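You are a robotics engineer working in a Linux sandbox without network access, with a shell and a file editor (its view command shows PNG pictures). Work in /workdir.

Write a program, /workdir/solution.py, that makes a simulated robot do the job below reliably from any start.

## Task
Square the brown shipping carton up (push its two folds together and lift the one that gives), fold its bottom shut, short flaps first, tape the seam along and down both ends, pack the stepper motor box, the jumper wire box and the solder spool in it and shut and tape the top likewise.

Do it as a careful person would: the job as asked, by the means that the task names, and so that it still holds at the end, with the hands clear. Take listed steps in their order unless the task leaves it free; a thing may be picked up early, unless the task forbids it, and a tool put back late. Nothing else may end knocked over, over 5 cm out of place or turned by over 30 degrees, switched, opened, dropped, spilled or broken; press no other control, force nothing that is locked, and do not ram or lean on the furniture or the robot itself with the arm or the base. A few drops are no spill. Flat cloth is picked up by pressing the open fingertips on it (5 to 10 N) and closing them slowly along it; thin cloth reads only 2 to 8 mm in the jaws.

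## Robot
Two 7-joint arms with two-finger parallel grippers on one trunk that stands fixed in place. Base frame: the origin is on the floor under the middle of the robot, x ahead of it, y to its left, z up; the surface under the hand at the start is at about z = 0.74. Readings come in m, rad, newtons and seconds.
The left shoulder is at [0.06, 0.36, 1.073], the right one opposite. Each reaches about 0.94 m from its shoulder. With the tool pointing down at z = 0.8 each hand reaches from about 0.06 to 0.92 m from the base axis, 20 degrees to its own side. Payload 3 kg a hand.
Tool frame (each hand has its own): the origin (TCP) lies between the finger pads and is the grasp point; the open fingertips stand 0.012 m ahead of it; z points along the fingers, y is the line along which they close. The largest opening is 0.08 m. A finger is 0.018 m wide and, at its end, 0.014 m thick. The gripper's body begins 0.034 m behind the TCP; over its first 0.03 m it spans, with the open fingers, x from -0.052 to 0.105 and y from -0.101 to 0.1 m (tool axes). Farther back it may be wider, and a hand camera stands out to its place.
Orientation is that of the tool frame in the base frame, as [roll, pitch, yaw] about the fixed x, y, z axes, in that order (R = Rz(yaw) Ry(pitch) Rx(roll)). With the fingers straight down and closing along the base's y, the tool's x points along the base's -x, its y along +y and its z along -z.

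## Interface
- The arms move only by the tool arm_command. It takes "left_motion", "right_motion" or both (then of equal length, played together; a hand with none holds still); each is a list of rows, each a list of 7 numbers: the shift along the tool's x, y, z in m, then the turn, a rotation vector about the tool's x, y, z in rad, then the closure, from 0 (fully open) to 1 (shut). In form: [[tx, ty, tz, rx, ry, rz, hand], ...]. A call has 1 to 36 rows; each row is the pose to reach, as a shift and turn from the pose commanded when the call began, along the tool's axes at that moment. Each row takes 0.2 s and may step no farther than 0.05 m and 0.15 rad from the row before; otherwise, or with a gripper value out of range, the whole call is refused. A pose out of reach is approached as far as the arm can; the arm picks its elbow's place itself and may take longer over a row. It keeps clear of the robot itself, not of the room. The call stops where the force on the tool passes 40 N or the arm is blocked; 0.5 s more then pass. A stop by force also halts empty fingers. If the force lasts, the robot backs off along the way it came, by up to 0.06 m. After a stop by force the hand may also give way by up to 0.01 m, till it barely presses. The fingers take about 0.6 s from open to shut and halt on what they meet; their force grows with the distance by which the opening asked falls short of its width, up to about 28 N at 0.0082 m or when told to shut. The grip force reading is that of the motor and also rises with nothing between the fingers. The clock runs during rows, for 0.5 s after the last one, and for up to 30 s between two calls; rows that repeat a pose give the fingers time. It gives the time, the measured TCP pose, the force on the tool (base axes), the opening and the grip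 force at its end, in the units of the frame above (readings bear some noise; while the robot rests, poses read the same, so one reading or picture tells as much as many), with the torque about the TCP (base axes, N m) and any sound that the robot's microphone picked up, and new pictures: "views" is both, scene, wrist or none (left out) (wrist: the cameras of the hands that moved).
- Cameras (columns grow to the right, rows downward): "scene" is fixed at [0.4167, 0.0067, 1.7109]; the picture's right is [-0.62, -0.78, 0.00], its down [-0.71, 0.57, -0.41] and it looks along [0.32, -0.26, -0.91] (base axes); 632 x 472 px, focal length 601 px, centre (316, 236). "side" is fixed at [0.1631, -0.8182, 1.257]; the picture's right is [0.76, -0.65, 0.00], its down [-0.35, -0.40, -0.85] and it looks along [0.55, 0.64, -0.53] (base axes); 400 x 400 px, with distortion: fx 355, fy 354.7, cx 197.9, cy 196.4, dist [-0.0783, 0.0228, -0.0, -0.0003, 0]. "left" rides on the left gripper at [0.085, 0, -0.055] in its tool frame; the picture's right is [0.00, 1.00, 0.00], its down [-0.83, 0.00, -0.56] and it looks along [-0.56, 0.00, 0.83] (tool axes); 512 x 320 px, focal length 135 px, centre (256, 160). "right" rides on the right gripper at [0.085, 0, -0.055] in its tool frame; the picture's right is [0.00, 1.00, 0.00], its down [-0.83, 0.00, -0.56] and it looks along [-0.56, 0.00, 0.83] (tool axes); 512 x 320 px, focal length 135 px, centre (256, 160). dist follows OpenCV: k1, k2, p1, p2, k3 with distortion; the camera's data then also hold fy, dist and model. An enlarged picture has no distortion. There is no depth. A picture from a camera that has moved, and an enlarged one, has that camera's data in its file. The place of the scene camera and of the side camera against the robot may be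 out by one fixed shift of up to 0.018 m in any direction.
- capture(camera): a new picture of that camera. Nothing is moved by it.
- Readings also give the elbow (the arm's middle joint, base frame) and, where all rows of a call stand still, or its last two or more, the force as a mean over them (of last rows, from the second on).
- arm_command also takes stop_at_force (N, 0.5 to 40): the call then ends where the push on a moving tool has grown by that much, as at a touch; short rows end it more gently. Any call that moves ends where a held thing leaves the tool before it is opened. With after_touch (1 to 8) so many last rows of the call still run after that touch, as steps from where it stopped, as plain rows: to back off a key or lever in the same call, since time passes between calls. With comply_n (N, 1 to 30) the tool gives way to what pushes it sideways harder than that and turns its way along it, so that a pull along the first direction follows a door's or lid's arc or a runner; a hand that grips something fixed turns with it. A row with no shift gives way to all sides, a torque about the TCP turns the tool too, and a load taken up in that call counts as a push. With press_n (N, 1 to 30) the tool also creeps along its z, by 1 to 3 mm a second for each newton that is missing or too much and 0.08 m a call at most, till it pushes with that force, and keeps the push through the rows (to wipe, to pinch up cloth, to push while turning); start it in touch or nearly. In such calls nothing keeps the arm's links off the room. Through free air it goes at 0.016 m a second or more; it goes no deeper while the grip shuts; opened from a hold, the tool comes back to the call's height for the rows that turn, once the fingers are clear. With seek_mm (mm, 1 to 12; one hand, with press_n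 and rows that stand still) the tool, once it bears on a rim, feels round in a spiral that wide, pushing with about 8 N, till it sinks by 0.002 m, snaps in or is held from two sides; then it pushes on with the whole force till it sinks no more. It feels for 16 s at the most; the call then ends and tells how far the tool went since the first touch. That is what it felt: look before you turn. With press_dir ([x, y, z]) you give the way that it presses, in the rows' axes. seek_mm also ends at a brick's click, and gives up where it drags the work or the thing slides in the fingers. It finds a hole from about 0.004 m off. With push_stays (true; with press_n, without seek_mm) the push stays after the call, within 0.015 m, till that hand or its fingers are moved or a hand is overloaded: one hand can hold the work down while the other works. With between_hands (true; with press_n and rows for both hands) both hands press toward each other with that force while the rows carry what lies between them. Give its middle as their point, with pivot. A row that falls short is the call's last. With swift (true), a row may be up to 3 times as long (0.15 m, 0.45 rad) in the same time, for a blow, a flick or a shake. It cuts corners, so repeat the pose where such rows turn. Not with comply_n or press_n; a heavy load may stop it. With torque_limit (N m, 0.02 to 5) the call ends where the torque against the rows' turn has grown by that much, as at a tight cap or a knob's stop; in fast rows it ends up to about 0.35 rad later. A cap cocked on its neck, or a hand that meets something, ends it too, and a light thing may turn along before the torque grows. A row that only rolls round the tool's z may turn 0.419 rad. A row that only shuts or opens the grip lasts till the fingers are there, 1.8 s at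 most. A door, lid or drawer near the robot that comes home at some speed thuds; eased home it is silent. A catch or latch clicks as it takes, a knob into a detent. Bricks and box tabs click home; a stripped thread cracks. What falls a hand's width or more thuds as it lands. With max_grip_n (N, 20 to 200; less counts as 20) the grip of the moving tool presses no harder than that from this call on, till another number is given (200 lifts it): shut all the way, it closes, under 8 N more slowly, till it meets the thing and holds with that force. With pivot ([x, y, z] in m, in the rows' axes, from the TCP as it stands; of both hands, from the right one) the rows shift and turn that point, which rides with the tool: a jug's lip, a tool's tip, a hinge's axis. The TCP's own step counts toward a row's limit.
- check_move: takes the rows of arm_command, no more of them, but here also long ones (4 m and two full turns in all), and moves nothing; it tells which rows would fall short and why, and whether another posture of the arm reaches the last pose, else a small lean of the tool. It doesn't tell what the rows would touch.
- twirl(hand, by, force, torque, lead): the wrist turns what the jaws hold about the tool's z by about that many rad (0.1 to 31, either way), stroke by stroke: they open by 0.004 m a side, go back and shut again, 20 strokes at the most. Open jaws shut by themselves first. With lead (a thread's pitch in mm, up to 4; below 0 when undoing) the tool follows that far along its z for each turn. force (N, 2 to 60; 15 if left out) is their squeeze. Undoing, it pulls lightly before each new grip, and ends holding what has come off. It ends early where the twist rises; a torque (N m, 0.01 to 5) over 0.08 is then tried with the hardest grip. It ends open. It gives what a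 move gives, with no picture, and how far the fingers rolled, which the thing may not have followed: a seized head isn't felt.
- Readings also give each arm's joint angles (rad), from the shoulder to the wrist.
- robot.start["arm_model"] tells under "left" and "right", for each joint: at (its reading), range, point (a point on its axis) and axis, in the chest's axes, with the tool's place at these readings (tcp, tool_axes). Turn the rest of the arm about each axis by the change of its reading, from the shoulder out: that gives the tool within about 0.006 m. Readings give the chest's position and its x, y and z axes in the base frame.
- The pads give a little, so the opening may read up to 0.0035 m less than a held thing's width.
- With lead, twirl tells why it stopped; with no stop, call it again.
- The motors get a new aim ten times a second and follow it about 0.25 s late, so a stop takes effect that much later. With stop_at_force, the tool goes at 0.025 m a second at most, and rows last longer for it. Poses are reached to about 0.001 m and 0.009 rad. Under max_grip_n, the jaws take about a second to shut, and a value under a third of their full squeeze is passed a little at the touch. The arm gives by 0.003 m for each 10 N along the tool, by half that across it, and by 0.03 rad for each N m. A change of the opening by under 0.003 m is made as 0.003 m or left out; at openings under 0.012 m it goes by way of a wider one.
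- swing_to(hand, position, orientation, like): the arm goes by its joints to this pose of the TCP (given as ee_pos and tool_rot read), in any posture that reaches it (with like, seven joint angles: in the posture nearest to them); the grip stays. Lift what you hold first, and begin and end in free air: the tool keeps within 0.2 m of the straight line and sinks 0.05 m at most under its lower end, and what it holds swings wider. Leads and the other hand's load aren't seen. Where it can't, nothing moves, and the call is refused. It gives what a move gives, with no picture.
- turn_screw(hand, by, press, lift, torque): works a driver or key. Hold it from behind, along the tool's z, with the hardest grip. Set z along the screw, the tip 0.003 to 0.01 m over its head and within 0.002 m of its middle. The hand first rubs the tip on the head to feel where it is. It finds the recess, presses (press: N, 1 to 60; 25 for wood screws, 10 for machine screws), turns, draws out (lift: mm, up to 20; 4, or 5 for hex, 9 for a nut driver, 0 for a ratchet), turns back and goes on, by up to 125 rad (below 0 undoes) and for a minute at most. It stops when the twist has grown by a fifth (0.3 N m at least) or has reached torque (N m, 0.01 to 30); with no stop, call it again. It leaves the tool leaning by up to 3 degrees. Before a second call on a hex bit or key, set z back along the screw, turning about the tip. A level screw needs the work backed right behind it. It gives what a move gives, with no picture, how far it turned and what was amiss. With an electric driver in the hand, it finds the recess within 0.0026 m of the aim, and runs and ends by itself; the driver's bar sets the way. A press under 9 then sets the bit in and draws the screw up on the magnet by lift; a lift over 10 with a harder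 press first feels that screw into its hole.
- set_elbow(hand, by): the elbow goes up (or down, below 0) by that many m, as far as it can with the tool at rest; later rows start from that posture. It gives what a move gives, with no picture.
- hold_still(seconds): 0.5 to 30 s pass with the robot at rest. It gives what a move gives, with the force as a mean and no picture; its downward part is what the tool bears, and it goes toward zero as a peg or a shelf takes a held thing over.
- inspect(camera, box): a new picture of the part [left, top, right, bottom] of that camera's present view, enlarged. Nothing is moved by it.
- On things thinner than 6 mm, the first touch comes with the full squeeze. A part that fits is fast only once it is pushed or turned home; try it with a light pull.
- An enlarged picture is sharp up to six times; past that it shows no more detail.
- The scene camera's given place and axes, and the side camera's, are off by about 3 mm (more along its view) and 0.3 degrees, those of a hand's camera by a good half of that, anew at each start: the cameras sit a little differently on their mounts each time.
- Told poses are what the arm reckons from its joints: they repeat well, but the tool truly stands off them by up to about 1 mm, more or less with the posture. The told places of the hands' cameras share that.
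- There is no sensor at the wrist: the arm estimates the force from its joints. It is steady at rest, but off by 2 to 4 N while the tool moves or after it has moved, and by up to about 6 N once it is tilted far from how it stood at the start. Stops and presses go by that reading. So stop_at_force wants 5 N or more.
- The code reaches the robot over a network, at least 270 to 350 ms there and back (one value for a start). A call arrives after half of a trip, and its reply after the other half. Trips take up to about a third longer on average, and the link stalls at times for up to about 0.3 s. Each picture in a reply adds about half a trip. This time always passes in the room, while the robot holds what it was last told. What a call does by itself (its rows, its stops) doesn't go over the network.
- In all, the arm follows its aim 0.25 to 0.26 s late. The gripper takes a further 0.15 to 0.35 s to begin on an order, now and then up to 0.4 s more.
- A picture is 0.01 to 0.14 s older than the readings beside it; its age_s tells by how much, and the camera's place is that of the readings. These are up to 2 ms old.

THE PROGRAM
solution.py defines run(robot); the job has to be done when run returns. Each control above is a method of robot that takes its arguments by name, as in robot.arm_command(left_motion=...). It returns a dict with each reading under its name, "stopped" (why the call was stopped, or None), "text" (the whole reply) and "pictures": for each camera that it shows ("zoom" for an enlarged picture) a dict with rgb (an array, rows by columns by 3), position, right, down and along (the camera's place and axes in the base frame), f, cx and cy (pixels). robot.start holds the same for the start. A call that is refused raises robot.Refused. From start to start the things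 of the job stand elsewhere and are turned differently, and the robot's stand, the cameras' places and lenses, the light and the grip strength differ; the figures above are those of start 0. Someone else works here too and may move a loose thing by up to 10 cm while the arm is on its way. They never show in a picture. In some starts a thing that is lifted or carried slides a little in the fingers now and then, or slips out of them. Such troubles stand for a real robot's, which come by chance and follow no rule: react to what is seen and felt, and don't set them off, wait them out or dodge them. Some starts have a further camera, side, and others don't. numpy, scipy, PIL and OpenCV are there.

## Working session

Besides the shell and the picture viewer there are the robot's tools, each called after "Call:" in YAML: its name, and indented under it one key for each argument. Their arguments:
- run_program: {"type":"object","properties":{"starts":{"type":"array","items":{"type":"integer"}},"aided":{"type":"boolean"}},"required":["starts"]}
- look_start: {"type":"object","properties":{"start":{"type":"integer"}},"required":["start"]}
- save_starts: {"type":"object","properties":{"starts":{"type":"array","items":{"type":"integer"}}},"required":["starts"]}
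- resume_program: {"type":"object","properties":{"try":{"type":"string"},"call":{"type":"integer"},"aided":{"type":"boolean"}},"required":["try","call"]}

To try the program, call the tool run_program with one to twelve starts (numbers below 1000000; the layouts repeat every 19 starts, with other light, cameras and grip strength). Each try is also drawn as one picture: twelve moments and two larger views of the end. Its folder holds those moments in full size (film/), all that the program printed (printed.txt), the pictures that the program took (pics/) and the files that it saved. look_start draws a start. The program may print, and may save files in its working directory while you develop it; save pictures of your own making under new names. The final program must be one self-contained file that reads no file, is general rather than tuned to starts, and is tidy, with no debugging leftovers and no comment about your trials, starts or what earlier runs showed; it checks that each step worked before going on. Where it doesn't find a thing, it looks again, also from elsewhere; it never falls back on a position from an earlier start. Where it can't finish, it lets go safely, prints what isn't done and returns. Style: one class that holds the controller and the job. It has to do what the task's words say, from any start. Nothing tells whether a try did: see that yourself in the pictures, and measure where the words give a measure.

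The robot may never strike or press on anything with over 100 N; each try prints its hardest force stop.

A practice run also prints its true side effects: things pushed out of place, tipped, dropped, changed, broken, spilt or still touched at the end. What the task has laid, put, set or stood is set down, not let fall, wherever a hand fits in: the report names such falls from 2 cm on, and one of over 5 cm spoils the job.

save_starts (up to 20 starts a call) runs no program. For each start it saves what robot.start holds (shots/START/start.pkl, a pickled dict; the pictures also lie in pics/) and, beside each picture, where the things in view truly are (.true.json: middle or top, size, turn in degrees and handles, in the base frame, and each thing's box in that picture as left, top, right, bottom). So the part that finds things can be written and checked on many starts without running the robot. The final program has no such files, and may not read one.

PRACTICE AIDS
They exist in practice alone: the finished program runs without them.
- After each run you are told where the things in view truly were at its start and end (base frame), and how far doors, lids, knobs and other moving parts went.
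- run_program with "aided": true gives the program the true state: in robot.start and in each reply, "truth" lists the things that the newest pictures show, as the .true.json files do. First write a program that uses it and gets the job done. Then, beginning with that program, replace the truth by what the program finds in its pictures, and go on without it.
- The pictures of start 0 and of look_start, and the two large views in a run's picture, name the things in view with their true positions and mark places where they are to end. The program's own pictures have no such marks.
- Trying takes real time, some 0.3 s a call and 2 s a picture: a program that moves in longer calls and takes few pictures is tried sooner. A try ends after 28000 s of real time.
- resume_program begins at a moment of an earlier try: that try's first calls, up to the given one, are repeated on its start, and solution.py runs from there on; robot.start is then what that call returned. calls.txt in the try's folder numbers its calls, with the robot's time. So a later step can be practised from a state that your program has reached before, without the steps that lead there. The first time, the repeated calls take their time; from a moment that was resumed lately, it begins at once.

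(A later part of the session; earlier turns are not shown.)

```bash
cd /workdir; sed -n 420,800p solution.py
```

```text
        for index in range(max(map(len, paths.values()))):
            steps, goals = 1, {}
            for hand, path in paths.items():
                given = (*path[min(index, len(path) - 1)], None, None, None)
                goal = tuple(old if new is None else new for old, new in zip(now[hand], given))
                twist = Rotation.from_matrix(now[hand][1].T @ goal[1]).as_rotvec()
                length = np.linalg.norm(goal[0] - now[hand][0]) / min(0.2 * (given[3] or speed), 0.049)
                steps = max(steps, int(np.ceil(max(length, np.linalg.norm(twist) / min(0.2 * turn, 0.148)) - 0.001)))
                goals[hand] = goal, twist
            for hand, (goal, twist) in goals.items():
                position, axes, _ = now[hand]
                for part in np.arange(1, steps + 1) / steps:
                    turned = axes @ Rotation.from_rotvec(twist * part).as_matrix()
                    rows[hand].append((position + (goal[0] - position) * part, turned, goal[2]))
                now[hand] = goal
        return rows

    def move(self, left=None, right=None, speed=0.24, turn=0.74, may_stop=False, **options):
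        """Moves through waypoints. Tells whether it got there; a stop raises unless may_stop."""
        paths = {hand: path if isinstance(path, list) else [path]
                 for hand, path in (('left', left), ('right', right)) if path is not None}
        rows = self.rows(paths, speed, turn)
        for first in range(0, max(map(len, rows.values())), 36):
            motions = {}
            for hand in paths:
                origin, base = self.aim[hand]
                motions[hand + '_motion'] = [
                    np.r_[base.T @ (position - origin), Rotation.from_matrix(base.T @ axes).as_rotvec(),
                          np.clip(closure, 0, 1)].tolist() for position, axes, closure in rows[hand][first:first + 36]]
            reply = self.call('arm_command', **motions, **options)
            for hand in paths:
                position, axes, self.closure[hand] = rows[hand][first:first + 36][-1]
                self.aim[hand] = position, axes
            self.loaded -= {hand for hand in paths if 'left the tool' in (reply['stopped'] or '')}
            short = [hand for hand in paths if 'out of reach' in reply['text'] and not self.has_arrived(hand)]
            self.aim.update({hand: self.pose(hand) for hand in (SIDES if reply['stopped'] else short)})
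            if (reply['stopped'] or short) and may_stop:
                return False
            if reply['stopped'] or short:
                raise RuntimeError(f'a move was cut short ({reply["stopped"] or "a pose is out of reach"})')
        return True

    def has_arrived(self, hand):
        position, axes = (np.linalg.norm(told - aimed) for told, aimed in zip(self.pose(hand), self.aim[hand]))
        return position < 0.004 and axes < 0.04

    def move_both(self, pairs, **options):
        return self.move([pair[0] for pair in pairs], [pair[1] for pair in pairs], **options)

    def move_hand(self, hand, path, **options):
        return self.move(**{hand: path}, **options)

    def shifted(self, hand, shift):
        return (self.aim[hand][0] + shift,)

    def seize(self, hand, force):
        self.move_hand(hand, [(None, None, 1)] * 2, max_grip_n=force)
        self.loaded.add(hand)

    def release(self, hand, closure):
        self.loaded.discard(hand)
        self.move_hand(hand, [(None, None, closure)] * 2)

    def holds(self, hand):
        return hand in self.loaded and self.gap(hand) > 0.012

    def carry(self, hand, path):
        """Moves a hand that holds a thing, and makes sure that the thing comes along."""
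        if self.holds(hand):
            self.move_hand(hand, path)
        if not self.holds(hand):
            raise RuntimeError('the thing is no longer in the fingers')

    def swing(self, hand, position, axes, like):
        angles = Rotation.from_matrix(axes).as_euler('xyz')
        reply = self.call('swing_to', hand=hand, position=position.tolist(), orientation=angles.tolist(), like=like)
        self.aim[hand] = position, axes
        if reply['stopped']:
            self.aim = {hand: self.pose(hand) for hand in SIDES}
            raise RuntimeError(f'a swing was cut short ({reply["stopped"]})')

    def go_home(self, *hands):
        """Takes hands that are in free air back beside the work, in the arms' usual posture."""
        hands = [hand for hand in hands or SIDES if np.linalg.norm(self.aim[hand][0] - HOME[hand]) > 0.005]
        if hands:
            self.move(**{hand: ((self.aim[hand][0] + HOME[hand]) / 2 * (X + Y) + max(self.aim[hand][0][2], 1.03) * Z, None, 0)
                         for hand in hands})
        for hand in hands:
            try:
                self.swing(hand, HOME[hand], down(0), POSTURE[hand])
            except self.robot.Refused:
                self.move_hand(hand, self.turning(hand, HOME[hand], 0))

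    def reach_in(self, hand, path):
        """Moves one hand while the other makes room for it."""
        self.move(**{name: path if name == hand else (ASIDE[name],) for name in SIDES})

    def yaw(self, hand):
        closing = self.aim[hand][1] @ Y
        return hand_yaw(hand, np.degrees(np.arctan2(-closing[0], closing[1])))

    def turning(self, hand, position, yaw, lean=0.0, first_lean=0.0, start=None):
        """Waypoints to a pose with the fingers down, turning the way that the wrist allows."""
        start, first, last = self.aim[hand][0] if start is None else start, self.yaw(hand), hand_yaw(hand, yaw)
        parts = np.linspace(0, 1, 2 + int(abs(last - first) / 60))[1:]
        return [(start + (position - start) * part, down(first + (last - first) * part, first_lean + (lean - first_lean) * part))
                for part in parts]

    # ------------------------------------------------------------------ looking

    def learn_cameras(self):
        """Notes each camera's colour cast and how it sits on its hand."""
        for name in CAMERAS:
            picture = self.call('capture', camera=name)['pictures'][name]
            self.cameras[name] = {key: picture[key] for key in ('position', 'right', 'down', 'along', 'f', 'cx', 'cy')}
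            self.cameras[name].update(shift=np.zeros(3), cast=colour_cast(picture), size=picture['rgb'].shape[1::-1],
                                      pose=self.pose(name) if name in SIDES else None)

    def camera(self, name):
        camera = self.cameras[name]
        if name not in SIDES:
            return dict(camera, position=camera['position'] + camera['shift'])
        (then, first), (now, axes) = camera['pose'], self.pose(name)
        turn = axes @ first.T
        return dict(camera, position=now + turn @ (camera['position'] - then),
                    **{key: turn @ camera[key] for key in ('right', 'down', 'along')})

    def robot_parts(self, camera):
        """The parts of the robot that can hide things from this camera."""
        parts = []
        for hand, side in SIDES.items():
            (tcp, axes), half = self.pose(hand), self.gap(hand) / 2
            tool = [np.r_[block((-0.011, 0.011), (way * (half - 0.001), way * (half + 0.016)), [0.013]),
                          block((-0.014, 0.014), (way * (half - 0.001), way * (half + 0.03)), [-0.036])] for way in (1, -1)]
            tool.append(block((-0.05, 0.026), (-0.104, 0.104), (-0.1, -0.034)))
            if hand != camera:
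                tool += [block((0.03, 0.108), (-0.045, 0.045), (-0.08, -0.03)),
                         block((-0.055, 0.055), (-0.055, 0.055), (-0.3, -0.1))]
                joints = tcp - axes[:, 2] * WRIST, self.reading[hand + '_elbow'], SHOULDER * [1, side, 1]
                bulks = [block(*[(-size, size)] * 3) + joint for size, joint in zip((0.07, 0.07, 0.065), joints)]
                bulks.append(block((-0.12, 0.12), (-0.12, 0.12), (-0.05, 0.05)) + joints[0] + unit(joints[1] - joints[0]) * 0.09)
                parts += [np.vstack([bulks[0], bulks[1], bulks[3]]), np.vstack(bulks[1:3])]
            parts += [tcp + part @ axes.T for part in tool]
        eye = self.camera(camera)
        return [part for part in parts if ((part - eye['position']) @ eye['along']).max() > 0.03]

    def view(self, name, screens=(), around=None):
        """A new picture with its colour maps, blank where the robot or the screens hide things; enlarged round given points."""
        camera = self.camera(name)
        if around is None:
            picture, middle = self.call('capture', camera=name)['pictures'][name], STATION
        else:
            pixels, middle = np.clip(project(camera, around), 0, camera['size']), around.mean(axis=0)
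            box = np.r_[pixels.min(axis=0), pixels.max(axis=0)].astype(int)
            if min(box[2:] - box[:2]) < 12:
                return None
            picture = self.call('inspect', camera=name, box=box.tolist())['pictures']['zoom']
        picture = dict(picture, position=picture['position'] + camera['shift'])
        scale = np.clip((middle - camera['position']) @ camera['along'], 0.08, None) / picture['f']
        free = 1 - silhouette(picture, [*self.robot_parts(name), *screens])
        maps = {colour: values * free for colour, values in colour_maps(picture, camera['cast'], scale).items()}
        return dict(picture, scale=scale, free=free, **maps)

    def measure(self, model, guesses, steps, cameras, screens=()):
        """Fits a model that is near one of the guesses to enlarged pictures. Gives its parameters and their likeness."""
        guesses = np.atleast_2d(guesses)
        points = np.vstack([part for guess in guesses for _, parts in model(*guess) for part in parts])
        around = np.vstack([points + corner for corner in block((-0.04, 0.04), (-0.04, 0.04), [0])])
        views = self.views = [view for view in (self.view(name, screens, around) for name in cameras) if view]
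        score = likeness if model is resting_gun else match     # the gun's guesses differ much in area
        found = max((fit(views, model, guess, steps) for guess in guesses), key=lambda found: score(views, model(*found)))
        return found, likeness(views, model(*found))

    def search(self, model, rests, steps, camera, screens, within=BENCH):
        """Seeks a model all over a box's floor in one camera's picture. Gives its parameters and their likeness."""
        view = self.view(camera, screens)
        colour, parts = model(*STATION[:2], 0, *rests[0])[0]
        area = cv2.countNonZero(silhouette(view, parts))
        _, _, stats, centres = cv2.connectedComponentsWithStats(np.uint8(view[colour] > 0))
        best = (None, 0)
        for centre, rest in product(centres[1:][(stats[1:, 4] > area / 8) & (stats[1:, 4] < area * 8)], rests):
            guesses = []
            for yaw in range(0, 360, 20):
                anchor = np.vstack(model(0, 0, yaw, *rest)[0][1]).mean(axis=0)
                guesses.append((*(back_project(view, centre + 0.5, anchor[2]) - anchor)[:2], yaw, *rest))
            guess = max(guesses, key=lambda guess: match([view], model(*guess)))
            if distance(np.r_[guess[:2], TABLE], within) < 0:
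                found = fit([view], model, guess, steps)
                best = max(best, (found, likeness([view], model(*found))), key=lambda result: result[1])
        return best

    def locate(self, what, model, near, rests, steps, cameras, screens=()):
        """A model's parameters: x, y, yaw and the rest, for which there may be several guesses.

        They are measured near the given (place, yaw), else sought all over the table and from other places too.
        """
        def measured(*guesses):
            self.found, sure = self.measure(model, guesses, steps, cameras, screens)
            if what in STACK and 0 < sure <= enough:            # the cameras may disagree a little, or the scene's be dazzled
                fits = [fit([view], model, self.found, steps) for view in self.views]
                each = [likeness([view], model(*found)) for view, found in zip(self.views, fits)]
                self.found, sure = fits[-1 if each[-1] > enough else 0], max(np.mean(each), each[-1] - 0.1)
            return sure > enough

        self.sought, self.screens, enough = model, screens, SURE.get(what, 0.8)
        if near and measured(*((*near[0][:2], near[1], *rest) for rest in rests)):
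            return self.found
        hands, results = [name for name in cameras if name in SIDES], []
        for places in zip(*(LOOKOUTS[hand] for hand in hands)):
            self.go_home(*hands)
            self.move(**{hand: (np.array(place),) for hand, place in zip(hands, places)})
            results += [self.search(model, rests, steps, camera, screens) for camera in ('scene', *hands)]
            for rough, sure in sorted(results, key=lambda result: -result[1]):
                if sure > enough - 0.1 and measured(rough):
                    return self.found
        raise LookupError(f'the {what} is not to be seen')

    def find(self, name, cameras, near=None, screens=()):
        """The (place, yaw) of a thing that lies on the table."""
        x, y, yaw = self.locate(name, partial(placed, LOOKS[name]), near, [()], first_steps(name), cameras, screens)
        return np.array([x, y, TABLE]), yaw

    def find_items(self, names, cameras, screens=()):
        """Looks for the things to pack. A known pose is kept if the pictures bear it out; roughly, if it is from a close look."""
        for name in names:
            known, slack = self.items.get(name), 3 if name == self.corrected else 1
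            place, yaw = self.find(name, cameras, known, screens)
            if not known or np.linalg.norm(place - known[0]) > 0.007 * slack or abs(yaw - known[1]) > 5 * slack:
                self.items[name] = place, yaw
        self.corrected = None

    def find_gun(self, cameras, screens=()):
        """Measures the tape gun. Gives its place, its yaw, its turn about the handle and, standing on its roll, its pitch."""
        for _ in range(2):                                      # once more if it lies at the pictures' margin
            if self.locate(GUN, resting_gun, self.gun, GUN_RESTS, (0.006, 0.006, 8, 0, 0, 0), cameras, screens)[3] % 180:
                self.found = fit(self.views, resting_gun, self.found, (0.006, 0.006, 8, 0, 8, 0))
            x, y, yaw, turn, pitch, _ = self.found
            last, self.gun = self.gun, (np.array([x, y, TABLE]), GUN_YAW + wrap(yaw - GUN_YAW))
            if not last or np.linalg.norm(self.gun[0] - last[0]) < 0.04:
                break
        return *self.gun, turn, pitch

    def find_flat(self, near=None):
        """The flat carton's centre and the way from its raised fold to the other, told by the slots between its flaps."""
        def slot(angle):
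            points = block(np.arange(0.02, 0.05, 0.001), np.r_[-0.115:-0.06:0.005, 0.065:0.12:0.005], [0.008])
            depth = 0
            for view in self.views:
                pixels = np.float32(project(view, centre + points @ rot(Z, -angle)) - 0.5).reshape(30, -1, 2)
                in_sight = cv2.remap(view['free'], pixels, None, cv2.INTER_NEAREST).all(axis=0)
                if in_sight.sum() > 4:
                    profile = np.median(cv2.remap(tints(view)[..., 2], pixels, None, cv2.INTER_LINEAR)[:, in_sight], axis=1)
                    depth += min(np.median(profile[:6]), np.median(profile[-6:])) - profile.min()
            return depth

        centre, yaw = self.find(FLAT, tuple(SIDES), near)
        return centre, 90 + wrap(max((yaw, yaw + 180), key=slot) - 90)

    def align_scene_camera(self, centre, angle):
        """Corrects the scene camera's place by the flat carton, as the hands' cameras have measured it."""
        look = partial(self.measure, partial(placed, LOOKS[FLAT]), (*centre[:2], angle), first_steps(FLAT), ['scene'])
        found, sure = look()
        if sure < 0.85:                                         # an arm may be in the way
            self.move(**{hand: (ASIDE[hand],) for hand in SIDES})
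            found, sure = look()
            self.go_home()
        shift = self.cameras['scene']['shift'] + np.r_[centre[:2] - found[:2], 0]
        if sure > 0.65 and np.linalg.norm(shift) < 0.03:
            self.cameras['scene']['shift'] = shift

    def find_lying(self):
        """Measures the carton on its side. Gives the middle of that side, its angle and that of the short walls."""
        x, y, angle, wall = self.lying = self.locate('carton', lying_carton, (self.lying, self.lying[2]), [self.lying[3:]],
                                                     (0.01, 0.01, 4, 10), CAMERAS)
        if abs(wrap(angle - 90)) > 90:
            angle, wall = angle + 180, 180 - wall
        return np.array([x, y, TABLE]), 90 + wrap(angle - 90), wall

    def find_standing(self, rim, *flaps):
        """Measures the standing carton, whose flaps should be at one of these (short, long) angles.

        Gives its centre, its yaw, its skew and the two angles.
        """
        x, y, yaw, *angles = self.locate('carton', partial(standing_carton, rim), self.carton, [(0, *angles) for angles in flaps],
                                         (0.008, 0.008, 4, 4, 15, 15), CAMERAS)
        self.carton = np.array([x, y, TABLE]), self.carton[1] + wrap(yaw - self.carton[1], 180)
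        return *self.carton, *angles

    def expect(self, name, place, yaw):
        self.sought, self.found, self.screens = partial(placed, HUES.get(name, LOOKS[name])), np.r_[place[:2], yaw], ()

    def confirm(self, cameras=CAMERAS, tolerance=0.01):
        """Makes sure, just before touching it, that the thing found last is still there. Gives how far off it looks."""
        steps = np.r_[0.006, 0.006, np.zeros(len(self.found) - 2)]
        found, _ = self.measure(self.sought, self.found, steps, cameras, self.screens)
        there, here = (max(likeness(self.views, [layer]) for layer in self.sought(*pose)) for pose in (self.found, found))
        offset = np.r_[found[:2] - self.found[:2], 0]
        if here < 0.5 or np.linalg.norm(offset) > tolerance and here > there + 0.03:
            raise RuntimeError('the thing has been moved')
        return offset

    # ------------------------------------------------------------------ the flat carton

    def drag_flat(self, centre, goal):
        """Slides the flat carton to the goal under the right hand's open fingertips."""
        press, end = centre + Z * 0.019, goal + Z * 0.019
        self.move(right=(press + Z * 0.15, down(0), 0))
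        self.confirm()
        self.move(right=[(press + Z * 0.04,), (press + Z * 0.012, None, None, 0.07), (press, None, None, 0.015)])
        self.move(right=[(end,), (end + Z * 0.12, None, None, 0.15)], speed=0.08)

    def turn_flat(self, centre, angle):
        """Slides and turns the flat carton along its path under both hands' fingertips."""
        path = flat_path(centre, angle)
        middle = (path[0][1] + path[-1][1]) / 2

        def hands(place, turn, height):
            return [(place + rot(Z, turn - middle) @ Y * side * 0.1 + Z * height, down(turn - middle - side * 90), 0.7)
                    for side in SIDES.values()]

        self.move_both([hands(*path[0], 0.15), hands(*path[0], 0.09)])
        self.confirm()
        self.move_both(paced(0.1, hands(*path[0], 0.031)) + paced(0.015, hands(*path[0], 0.0195)))
        self.move_both([hands(*pose, 0.0195) for pose in path[1:]], speed=0.1)
        self.move_both([hands(*path[-1], 0.15)])

    def square_up(self, centre, angle, risen=0):
        """Pushes the two folds together, lifts the right one and bends the creases past square.

        centre is that of the carton when flat, risen the angle by which its short walls stand already.
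        """
        u = rot(Z, angle) @ X
        across = np.cross(Z, u)
        fixed = centre + u * FLAT_LENGTH / 2
        crease = fixed - u * 0.22
        upright = frame(-Z, u), frame(-Z, -u)

        def beside(clear, height):
            return [(centre + side * u * (FLAT_LENGTH / 2 + clear) + Z * height, axes, 0.3)
                    for side, axes in zip(SIDES.values(), upright)]

        def hands(wall, push=0.0):
            give = u * push / 2400
            tilt = rot(across, np.interp(wall, [20, 45], [0, 22]))
            room = max(0, 0.019 - 0.068 * cos(wall) / sin(wall)) + max(0, wall - 112) * 0.0012
            stop = fixed + u * (0.018 + room) - give + Z * 0.003 + tilt @ (Z * TIP - u * FINGER_WIDTH / 2)
            lean = rot(across, np.interp(wall, [55, 105], [0, 35]))
            fold = crease - u * (0.15 * cos(wall) + CARD * sin(wall)) + give + Z * (CARD + WIDTH * sin(wall))
            depth = np.interp(wall, [30, 80], [0.005, 0.017])
            return (stop, tilt @ upright[0]), (fold + lean @ (Z * (TIP - depth) - u * FINGER_WIDTH / 2), lean @ upright[1])

        if risen:
            for clear, height in ((0.04, 0.15), (0.03, 0)):
                self.move_both([[(tcp + side * u * clear + Z * height, axes, 0.3)
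                                 for side, (tcp, axes) in zip(SIDES.values(), hands(risen))]])
        else:
            self.move_both([beside(0.025, 0.15), beside(0.025, 0.08)])
            self.confirm()
            self.move_both([beside(0.025, 0.04)] + paced(0.05, beside(0.025, 0.015), beside(0.007, 0.015)))
            self.move_both([hands(2, 28)], speed=0.02)
            self.move_both([hands(wall, 28) for wall in range(3, 12)], speed=0.04)
        self.move_both([hands(wall, max(2, 28 * (12 / wall) ** 1.6)) for wall in range(min(max(12, risen), 60), 61, 2)], speed=0.05)
        self.move_both([hands(wall) for wall in (*range(63, 114, 3), *range(114, 135, 2))], speed=0.08)
        self.call('hold_still', seconds=2)
        self.move(right=[(hands(wall)[1][0] + Z * 0.0006 * (134 - wall),) for wall in range(134, 85, -4)], speed=0.1)
        self.move(left=self.shifted('left', u * 0.04 + Z * 0.2) + (upright[0],),
                  right=self.shifted('right', Z * 0.04 - u * 0.09) + (upright[1],))

    # ------------------------------------------------------------------ turning the carton

    def roll_over(self, centre, yaw, half, hold, goal, last_yaw, swing, lean, by=90):
        """Takes the carton between both hands and rolls it away from the robot, by a quarter turn or less.

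        half is half its size between the hands, hold the point pressed as seen from its centre,
        goal where that centre is set down and swing the height that it needs on the way.
        """
        def hands(middle, part, clear):
            axes = rot(Z, yaw + (last_yaw - yaw) * part) @ rot(Y, 90 - by + by * part)
            poses = []
            for side in SIDES.values():
                tool = frame(-side * Y * cos(lean) + X * sin(lean), -X)
```

```bash
cd /workdir; sed -n 29,130p runs/132_start1061/calls.txt | awk '{printf "%s:%s:%s  ", $1,$2,substr($4,1,3)}'; echo; cat tmp/seq.py
```

```text
29:61.5:arm  30:61.9:ins  31:64.0:arm  32:66.3:arm  33:67.6:arm  34:69.8:arm  35:72.0:arm  36:73.7:arm  37:75.9:arm  38:78.1:arm  39:83.2:swi  40:84.5:swi  41:84.9:ins  42:85.4:ins  43:86.0:ins  44:86.7:ins  45:87.2:ins  46:87.9:ins  47:88.5:ins  48:89.3:ins  49:89.8:ins  50:97.9:arm  51:98.2:ins  52:100.3:arm  53:102.4:arm  54:103.7:arm  55:108.1:arm  56:110.3:arm  57:112.0:arm  58:114.3:arm  59:116.4:arm  60:121.8:swi  61:123.1:swi  62:123.5:ins  63:124.0:ins  64:124.6:ins  65:125.2:ins  66:125.8:ins  67:126.5:ins  68:127.1:ins  69:127.8:ins  70:128.4:ins  71:136.3:arm  72:136.6:ins  73:143.3:arm  74:145.9:arm  75:149.9:swi  76:151.3:swi  77:151.7:ins  78:152.2:ins  79:152.8:ins  80:153.4:ins  81:154.0:ins  82:154.6:ins  83:155.2:ins  84:155.9:ins  85:156.5:ins  86:163.4:arm  87:163.8:ins  88:165.9:arm  89:169.0:arm  90:170.2:arm  91:172.7:arm  92:174.9:arm  93:176.5:arm  94:178.8:arm  95:180.4:arm  96:183.8:swi  97:185.2:swi  98:185.5:ins  99:186.1:ins  100:186.7:ins  101:187.3:ins  102:187.9:ins  103:188.6:ins  104:189.1:ins  105:189.9:ins  106:190.5:ins  107:193.1:arm  108:193.4:ins  109:194.0:ins  110:194.6:ins  111:197.5:arm  112:201.3:arm  113:203.0:arm  114:204.6:swi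  115:204.9:ins  116:205.5:ins  117:206.1:ins  118:206.7:ins  119:207.3:ins  120:207.9:ins  121:208.5:ins  122:209.3:ins  123:209.8:ins  124:213.9:arm  125:214.2:ins  126:214.7:ins  127:215.3:ins  128:217.8:arm  129:222.4:arm  130:224.0:arm  
import itertools,sys
for s in sys.argv[2:]:
    C=[l.split() for l in open(f'runs/{s}/calls.txt')][:int(sys.argv[1])]
    k={'arm_command':'a','swing_to':'S','inspect':'i','capture':'c','hold_still':'H'}
    print(s,' '.join((f'@{g[0][0]}:' if key=='S' else '')+key+(str(len(g)) if len(g)>1 else '') for key,g in ((a,list(b)) for a,b in itertools.groupby(C,lambda c:k[c[3]]))))
```

```bash
cd /workdir; sed -n 800,1140p solution.py
```

```text
                tool = frame(-side * Y * cos(lean) + X * sin(lean), -X)
                tcp = touching(hold + side * Y * (half + clear), side * Y, tool, 0.55)
                poses.append((middle + axes @ tcp, axes @ tool, 0.55))
            return poses

        high = [np.r_[point[:2], TABLE + swing] for point in (centre, goal)]
        self.move_both([hands(centre + Z * 0.1, 0, 0.07)])
        self.confirm()
        self.move_both([hands(centre, 0, 0.025)])
        free = self.force('left') - self.force('right')
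        self.move_both([hands(centre, 0, -0.004)], speed=0.04)
        if (self.force('left') - self.force('right') - free) @ rot(Z, yaw) @ Y < 6:
            raise RuntimeError('the carton is not between the hands')
        self.move_both([hands(high[0], 0, -0.004)], speed=0.1)
        self.move_both([hands(high[0] + (high[1] - high[0]) * part, part, -0.004) for part in np.linspace(0, 1, 14)[1:]]
                       + [hands(goal + Z * 0.012, 1, -0.004)], speed=0.15)
        self.move_both([hands(goal, 1, -0.004), hands(goal, 1, 0.006)], speed=0.03)
        self.move_both([hands(goal, 1, 0.04), hands(goal + Z * 0.1, 1, 0.07)])

    def shift_carton(self, rim, goal):
        """Lifts the carton, whose flaps are folded, by its sides and sets it down at the goal, turned for the work."""
        (centre, yaw), middle = self.carton, Z * (rim - TABLE - HEIGHT / 2)
        self.roll_over(centre + middle, yaw, 0.078, X * -0.03, goal + middle, STATION_YAW, middle[2] + 0.012, 15, by=0)
        self.carton = goal, STATION_YAW

    def swivel(self, centre, yaw, rim, goal):
        """Lifts the carton by its short flaps, which holds it square, and sets it down at the goal, turned for the work."""
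        def hands(part, height, closure):
            turn, middle = yaw + (STATION_YAW - yaw) * part, centre + (goal - centre) * part
            return [(middle + rot(Z, turn) @ (side * (X * LENGTH / 2 + Y * 0.012)) + Z * (rim - TABLE + height),
                     down(turn - side * 90, -5), closure) for side in SIDES.values()]

        self.move(**{hand: self.turning(hand, pose[0], yaw - SIDES[hand] * 90, -5) for hand, pose in zip(SIDES, hands(0, 0.14, 0))})
        self.confirm()
        self.move_both([hands(0, 0.1, 0.4), hands(0, 0.056, 0.4)], speed=0.12)
        self.move_both([hands(0, 0.056, 1)] * 2, max_grip_n=20)
        self.move_both([hands(part, 0.066, 1) for part in np.linspace(0, 1, 12)], speed=0.1)
        self.move_both([hands(1, 0.056, 1)], speed=0.03)
        self.move_both([hands(1, 0.056, 0.6)] * 4 + [hands(1, 0.14, 0.6)])
        self.carton = goal, STATION_YAW

    # ------------------------------------------------------------------ flaps

    def fold_short_flaps(self, centre, yaw, rim):
        """Pushes both short flaps in, and so far down that they stay level.

        The open hands straddle the end walls, askew so as to fit between the long flaps. Their inner fingers do the work.
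        """
        def hands(inward, height, lean=5):
            poses = []
            for side in SIDES.values():
                tool = rot(Z, yaw) @ rot(Y, side * lean) @ rot(X, -side * 10) @ down(-32 - side * 90)
                pad = np.array([side * (LENGTH / 2 - inward), 0, rim - TABLE - CARD + height])
                poses.append((centre + rot(Z, yaw) @ pad - tool @ (Z * TIP - Y * OPENING / 2), tool, 0))
            return poses

        self.move(**{hand: self.turning(hand, pose[0], yaw - 32 - SIDES[hand] * 90, -10) + [pose]
                     for hand, pose in zip(SIDES, hands(-0.04, 0.11, -10))})
        self.confirm()
        self.move_both([hands(-0.04, 0.05, -6)], speed=0.12)
        self.move_both([hands(-0.02, 0.05, -3), hands(0.005, 0.045, 0), hands(0.03, 0.033), hands(0.035, 0)], speed=0.06)
        self.move_both([hands(0.033, -0.02), hands(0.025, -0.031), hands(0.017, -0.035)], speed=0.03)
        self.call('hold_still', seconds=5)
        self.move_both([hands(0.033, -0.02), hands(0.03, 0.02), hands(0.015, 0.12)], speed=0.15)

    def on_long_flaps(self, centre, yaw, rim, angle, reach, tool, face, push=0.0, closure=0.0):
        """Both hands on the outer (face 1) or inner (face -1) faces of the long flaps."""
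        axes = rot(Z, yaw)
        poses = []
        for side in SIDES.values():
            along = Z * cos(angle) - side * Y * sin(angle)
            normal = face * (side * Y * cos(angle) + Z * sin(angle))
            point = side * Y * WIDTH / 2 + Z * (rim - TABLE) + along * reach + normal * (CARD / 2 - push / STIFFNESS)
            poses.append((centre + axes @ touching(point, normal, tool(side), closure), axes @ tool(side), closure))
        return poses

    def spread_long_flaps(self, centre, yaw, rim):
        """Bends both long flaps outwards, so that a hand fits into the carton."""
        def hands(angle, reach=0.06, push=0.0):
            return self.on_long_flaps(centre, yaw, rim, angle, reach, lambda side: down(-side * 90, -20), -1, push)

        self.move_both([hands(9, 0.14)])
        self.confirm()
        self.move_both([hands(17, 0.058)])
        self.move_both([hands(angle, 0.056, 5) for angle in range(0, -111, -10)], speed=0.08)
        self.move_both([hands(-70), hands(-35), hands(-25, 0.14)], speed=0.15)

    def fold_long_flaps(self, centre, yaw, rim, first):
        """Pushes both long flaps from the angle first until they lie shut."""
        def hands(angle, push=0.0):
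            pitch = np.interp(angle, [60, 90], [60, 55])
            reach = np.interp(angle, [0, 30, 60, 90], [0.06, 0.055, 0.045, 0.04])
            return self.on_long_flaps(centre, yaw, rim, angle, reach, lambda side: down(side * 90, pitch), 1, push)

        self.move_both([[(p + Z * 0.1, axes, closure) for p, axes, closure in hands(first, -130)]])
        self.confirm()
        self.move_both([hands(first, -70)])
        self.move_both([hands(angle, 3) for angle in np.linspace(first, 30, 10)], speed=0.07)
        self.move_both([hands(angle, 8) for angle in range(40, 91, 10)], speed=0.06)
        self.move_both([hands(90, -130), [(p + Z * 0.1,) for p, _, _ in hands(10, -130)]], speed=0.15)

    def hold_flaps_shut(self, centre, yaw, rim):
        """The left hand presses both long flaps shut at the carton's near end."""
        axes = down(yaw, -8)
        tcp = touching(centre + rot(Z, yaw) @ X * -0.09 + Z * (rim - TABLE + CARD / 2), Z, axes, 0)
        self.move(left=(tcp + Z * 0.11, axes, 0))
        self.confirm()
        self.move(left=(tcp + Z * 0.055,))
        self.move(left=[(tcp + Z * height, None, closure) for height, closure in (
            (0.042, 0.15), (0.032, 0.3), (0.02, 0.4), (-0.005, 0.45))], speed=0.035)

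    # ------------------------------------------------------------------ tape

    def slide_gun(self, place, goal, hand, yaw, lean):
        """Presses a hand's fingertips on the side of the gun's roll and draws it to the goal."""
        press, back = place + touching(Z * 0.052, Z, down(yaw, lean), 0.55), down(yaw, lean) @ Z * -0.08
        self.reach_in(hand, self.turning(hand, press + back + Z * 0.13, yaw, lean) + [(press + back, None, 0.55)])
        press, weight = press + self.confirm([hand], 0.02), self.force(hand)[2]
        self.move_hand(hand, [(press + back / 5, None, None, 0.08), (press, None, None, 0.015)])
        press = press + Z * np.clip((self.force(hand)[2] - weight - 12) / STIFFNESS, -0.003, 0.009)
        self.move_hand(hand, [(press,), (press + goal - place, None, None, 0.08), (press + goal - place + Z * 0.2,)])
        self.gun = goal, self.gun[1]

    def steer_gun(self, place, yaw):
        """Grips the handle of the gun that lies on its plate, and turns it on the table."""
        backwards = 0 if -80 < yaw < 180 else 180
        turns = np.linspace(hand_yaw('right', yaw + backwards), GUN_YAW + backwards, 13)
        self.move(right=self.turning('right', gun_grip(place, yaw) + Z * 0.13, turns[0]))
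        place = place + self.confirm(['right'], 0.02)
        self.move(right=[(gun_grip(place, yaw) + Z * 0.04, None, 0.2), (gun_grip(place, yaw), None, None, 0.06)])
        self.move(right=[(None, None, 1)] * 2, max_grip_n=20)
        self.move(right=[(gun_grip(place, turn - backwards), down(turn)) for turn in turns], turn=0.5)
        self.release('right', 0.2)
        self.move(right=self.shifted('right', Z * 0.12))
        self.gun = place, GUN_YAW

    def topple_gun(self, place, yaw, turn, pitch):
        """Pinches the gun that stands on edge, draws it into the open and lays it over onto its plate.

        It is taken by the roll, or by the handle where that stands up over the roll.
        """
        def hand(angle, height=0.108):
            tilt = rot(np.cross(Z, plate), angle)
            return CLEARING - plate * 0.051 + tilt @ (Z * height - plate * 0.029), tilt @ down(GUN_YAW)

        first = 30 + wrap(yaw - 30, 180)
        plate = rot(Z, yaw - first + GUN_YAW + turn) @ X
        grip = place + Z * 0.054 + (rot(Z, yaw) @ rot(Y, -pitch) @ [-0.16, 0, 0.029] if pitch < -35 else Z * 0.054)
        outward = (grip - SHOULDER * [1, -1, 1]) * (X + Y)
        reach_out = rot(np.cross(outward, Z), np.interp(np.linalg.norm(outward), [0.76, 0.87], [0, 30]))
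        self.move(right=self.turning('right', grip + Z * 0.152 - unit(outward) * 0.05, first)[:-1]
                  + [(grip + reach_out @ Z * 0.152, reach_out @ down(first))])
        grip = grip + self.confirm(['right'], 0.02)
        self.move(right=[(grip + reach_out @ Z * 0.05,), (grip, None, None, 0.06)])
        self.move(right=[(None, None, 1)] * 2, max_grip_n=20)
        self.move(right=[(grip - Y * 0.12,)] * bool(place[1] > -0.34) + [hand(angle) for angle in range(0, 46, 9)],
                  speed=0.07, turn=0.5)
        self.release('right', 0)
        self.move(right=[hand(45, 0.17) + (None, 0.06), hand(0, 0.23)])
        self.gun = CLEARING, yaw - first + GUN_YAW

    def flip_gun(self, place, yaw):
        """Hangs the gun that lies plate up from its tail, and lays it down the other way."""
        tail = place + rot(Z, yaw) @ np.array([-0.167, 0.029, 0.029])
        first = 30 + wrap(yaw - 30, 180)
        self.move(right=self.turning('right', tail + Z * 0.2, first))
        tail = tail + self.confirm(['right'], 0.02)
        self.move(right=[(tail + Z * 0.04, None, 0.2), (tail, None, None, 0.06)])
        self.move(right=[(None, None, 1)] * 2, max_grip_n=20)
        self.move(right=[((tail + place) / 2 + Z * 0.2,), (place + Z * 0.32,)], speed=0.1)
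        self.lay_hanging_gun(-round(cos(yaw - first)))

    def lay_hanging_gun(self, way):
        """Lays down the gun that hangs by its tail, trailing its nose. That ends away from the robot (way 1) or towards it."""
        def hand(along, height, lean=0.0):
            return CLEARING + rot(Z, GUN_YAW) @ X * way * along + Z * height, down(GUN_YAW, -way * lean)

        self.move(right=hand(0.05, 0.32), speed=0.1, turn=0.5)
        self.move(right=[(None, None, 1)] * 2, max_grip_n=200)
        self.move(right=[hand(0.05, 0.32, 28), hand(0.05, 0.283, 28), hand(-0.05, 0.245, 20), hand(-0.14, 0.15),
                         hand(-0.173, 0.045), hand(-0.175, 0.029) + (None, 0.03)], speed=0.08, turn=0.4)
        self.release('right', 0.2)
        self.move(right=self.shifted('right', Z * 0.15))
        self.gun = CLEARING, GUN_YAW + 90 - 90 * way

    def take_gun(self):
        """Looks at the gun from close by, grips its handle and lifts it."""
        above = gun_grip(*self.gun) + Z * 0.13
        self.move(right=(above, down(self.gun[1]), 0))
        place, yaw, turn, _ = self.find_gun(['right'])
        grip = gun_grip(place, yaw)
        if turn or np.linalg.norm(grip + Z * 0.13 - self.aim['right'][0]) > 0.02:
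            raise RuntimeError('the tape gun has been moved')
        self.gun_home = self.gun_home or self.gun
        self.move(right=[(grip + Z * 0.03, down(yaw, GUN_LEAN), 0.2),
                         (grip + Z * 0.008, None, None, 0.06), (grip, None, None, 0.02)])
        self.seize('right', 200)
        self.carry('right', [(grip + Z * 0.02, None, None, 0.05), (grip + Z * 0.07, None, None, 0.12)])

    def carry_gun(self, path):
        """Carries the gun and makes sure that it has not slid: its handle has to darken the top of the hand's picture."""
        self.carry('right', path)
        green = self.call('capture', camera='right')['pictures']['right']['rgb'][..., 1]
        rows, columns = green.shape
        if np.median(green[:rows // 2, columns * 2 // 5:columns * 3 // 5]) > green.mean() / 3:
            self.carry('right', self.gun_off_carton(0.14) + [(GUN_WAY + Z * 0.12,), (None, down(GUN_YAW))])
            self.lay_hanging_gun(1)
            raise RuntimeError('the tape gun has slid in the fingers')

    def gun_off_carton(self, room=0.04):
        """Waypoints that take the hanging gun off the carton: upwards, but sideways from the end by the table's edge."""
        (centre, yaw), (tcp, axes) = self.carton, self.aim['right']
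        roller = tcp + axes @ down(0, GUN_LEAN).T @ (GUN_ROLLER - GUN_GRIP)
        along, aside, height = (roller - centre) @ rot(Z, yaw)
        sideways = along < -LENGTH / 2
        out, clear = tcp + rot(Z, yaw) @ X * np.sign(along) * 0.02, height if sideways else RIM_BOTTOM_UP - TABLE + room
        return [(out, None, None, 0.06), (out + rot(Z, yaw) @ Y * -0.12 * sideways + Z * max(0, clear - height),),
                gun_pose(centre, yaw, np.clip(along, -0.05, 0.05), clear, 0, aside=-0.23)] * bool(aside > -0.18)

    def put_gun_back(self):
        grip, axes = gun_grip(*self.gun_home), down(self.gun_home[1], GUN_LEAN)
        hanging = self.gun_off_carton() + [(GUN_WAY,), (GUN_WAY, axes)] if self.aim['right'][1][2, 2] > -0.9 else []
        self.carry('right', hanging + [(grip + Z * 0.07, axes), (grip + Z * 0.015, None, None, 0.06), (grip, None, None, 0.025)])
        self.release('right', 0.2)
        self.move(right=self.shifted('right', Z * 0.12))
        self.gun = self.gun_home

    def steady_carton(self, top, yaw):
        """The left hand makes way for the gun and presses on the carton's edge instead."""
        axes = rot(Z, yaw)
        tool = axes @ down(-90, -35)
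        edge = touching(top + axes @ np.array([0.02, WIDTH / 2 - 0.015, 0]), Z, tool, 0)
        self.move(left=[self.shifted('left', Z * 0.04 - axes @ X * 0.02), (top + axes @ np.array([-0.1, 0.14, 0.08]),),
                        (edge + axes @ Y * 0.06 + Z * 0.05, tool, 0), (edge + Z * 0.012,)])
        self.move(left=(edge - Z * 0.006,), speed=0.03)

    def run_tape(self, centre, yaw, rim):
        """Rolls tape up the far wall, along the seam and down the near wall, and cuts it there.

        The seam counts as taped if the tape was heard to run all the way in one piece.
        """
        top = centre + Z * (rim - TABLE + CARD / 2)
        end, radius, gun = (LENGTH + CARD) / 2, ROLLER_RADIUS, partial(gun_pose, top, yaw)
        wall = end + radius

        def roll(*poses, speed=0.03):
            self.heard = ''
            self.move(right=[gun(*pose) for pose in poses], speed=speed, turn=0.25)
            return self.heard

        def sag():
            """How far the roller has sunk, told by how far the gun has twisted the jaws apart."""
            return 5 * max(0, self.gap('right') - gap - 0.0006)

        self.carry_gun([(GUN_WAY,), (GUN_WAY, gun(0, 0, 0)[1]), gun(0.05, 0.03, 0, aside=-0.2)])
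        self.carry_gun([gun(wall + 0.023, 0.03, 16) + (None, 0.12), gun(wall + 0.018, -TAIL, 16)])
        weight, gap = self.force('right')[2], self.gap('right')
        if 'rip' not in roll((wall, -TAIL, 16), (wall, -TAIL, 16, -5), (wall, -0.018, 16, -8)):
            roll((wall + 0.012, -0.018, 16), speed=0.06)
            raise RuntimeError('the tape does not take hold')
        seam = roll((wall, -0.004, 16, -5), (end + 0.002, 0.004, 17), (end, radius, 18), (end - 0.022, radius, 20))
        if self.gap('right') > gap + 0.0017:
            raise RuntimeError("the roller has caught on the carton's edge")
        seam += roll((end - 0.022, radius - 0.002, 20))
        gun = partial(gun, shorter=np.clip((7 + weight - self.force('right')[2]) / STIFFNESS, -0.004, 0.003))
        seam += roll((end - 0.022, radius - 0.002, 20), speed=0.02)
        self.steady_carton(top, yaw)
        seam += roll((0.03, 0.008, 28), (0.04 - end, 0.007, 42), (-end, 0.007, 58), speed=0.07)
        seam += roll((-end - 0.008, 0.006, 60), (-wall - 0.004, 0.001, 66), (-wall - 0.004, -0.004, 72))
        for wind in (3, 6, 9):
            seam += roll((-wall, -0.009, 73, wind), (-wall, -0.017, 73, wind + 1))
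            if 'rip' in roll((-wall, sag() - TAIL, 73, wind + 3)):
                self.taped = rim if seam.count('rip') > 3 and 'snap' not in seam else None
                break
            roll((-wall - 0.006, sag() - TAIL, 73), (-wall - 0.006, -0.009, 73), speed=0.06)
        low = sag() - TAIL
        roll((-wall, low, 60, 2), (-wall, low + 0.002, 48, 2))
        for out, tilt in ((0.006, 38), (0.004, 30), (0.002, 22)):
            if 'snap' in roll((-end - out, low + 0.007, tilt)):
                break

    # ------------------------------------------------------------------ the things to pack

    def things_besides(self, name):
        return [(*self.items[other], SIZES[other]) for other in self.items if other != name]

    def best_grasp(self, name, boxes, lean):
        """The left hand's easiest (yaw, lean) on a thing, or None."""
        place, yaw = self.items[name]
        room, yaw = max((ease('left', place + grip_height(name), yaw + turn, lean, boxes)
                         - abs(wrap(yaw + turn + 70)) / 1e5, yaw + turn) for turn in range(0, 360, SYMMETRY[name]))
        return (yaw, lean) if room > 0 else None

    def packing_grasp(self, name, ignored=None):
        """The grasp with which a thing can be packed when its turn has come, or None."""
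        later = list(STACK)[list(STACK).index(name) + 1:]
        boxes = [(*self.items[other], SIZES[other]) for other in later if other in self.items and other != ignored]
        return self.best_grasp(name, boxes + OPEN_CARTON, STACK[name][2])

    def room_aside(self, name, places, yaw):
        """How far a thing at these places is from where the carton is turned about and worked on."""
        points = outline(name, places, yaw)
        lane = np.array([0.5, 0, TABLE]), 0, (0.36 if name == STEPPER else 0.28, 1, 0.1)
        turning = np.linalg.norm(points - STATION, axis=-1) - 0.148
        return np.min([turning] + [distance(points, box) for box in [lane] + self.flat_lane], axis=(0, -1))

    def in_the_way(self):
        """The things that lie where the carton needs room, or where they can't be taken up for packing."""
        return [name for name in STACK
                if self.room_aside(name, *self.items[name]) < 0 or not self.best_grasp(name, OPEN_CARTON, STACK[name][2])]

    def best_spot(self, name, boxes, lean, aside):
        """(merit, place, yaw) of a free spot where a thing can be set down with this lean and is easy to pack from."""
        order = list(STACK)
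        leaving = self.in_the_way() if aside else []
        later = [(*self.items[other], SIZES[other]) for other in order[order.index(name) + 1:]
                 if other in self.items and other not in leaving]
        hands = [(self.items[other][0] + grip_height(other), down(*self.packing_grasp(other, name)))
                 for other in order[:order.index(name)] if other in self.items and self.packing_grasp(other, name)]
        best = -np.inf, None, None
        for yaw in range(-195, 31, 15):
            places = spots_to_pack_from(name, yaw)
            needed = np.minimum(ease('left', places + grip_height(name), yaw, lean, boxes),
                                np.min([distance(outline(name, places, yaw), box) for box in boxes], axis=(0, -1)) - 0.008)
            if aside:
                needed = np.minimum(needed, self.room_aside(name, places, yaw) - 0.006)
            places, needed = places[needed > 0], needed[needed > 0]
            wanted = np.min([ease('left', places + grip_height(name), yaw, STACK[name][2], later + OPEN_CARTON)]
                            + [2 * hand_clearance(point - places, axes, [(0 * Z, yaw, SIZES[name])]) - 0.004
                               for point, axes in hands], axis=0)
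            merit = (np.minimum(needed, 0.012) + np.clip(wanted, -0.02, 0.012) + 0.02 * (wanted > 0.004)
                     - np.linalg.norm(places[:, :2] - PARKING[name], axis=1) / 8)
            best = max([best, *((value, place, yaw) for value, place in zip(merit, places))], key=lambda spot: spot[0])
        return best

    def plan_shift(self, name, carton, aside):
        """A move that carries the named thing to a good spot, or else one that hinders its grasp or takes its spot; or None."""
        apart = {other: np.linalg.norm(self.items[other][0] - self.items[name][0]) for other in self.items}
        for mover in sorted(apart, key=apart.get):
            rest = [(*self.items[other], SIZES[other]) for other in self.items if other not in (name, mover)] + carton
            boxes = self.things_besides(mover) + carton
```

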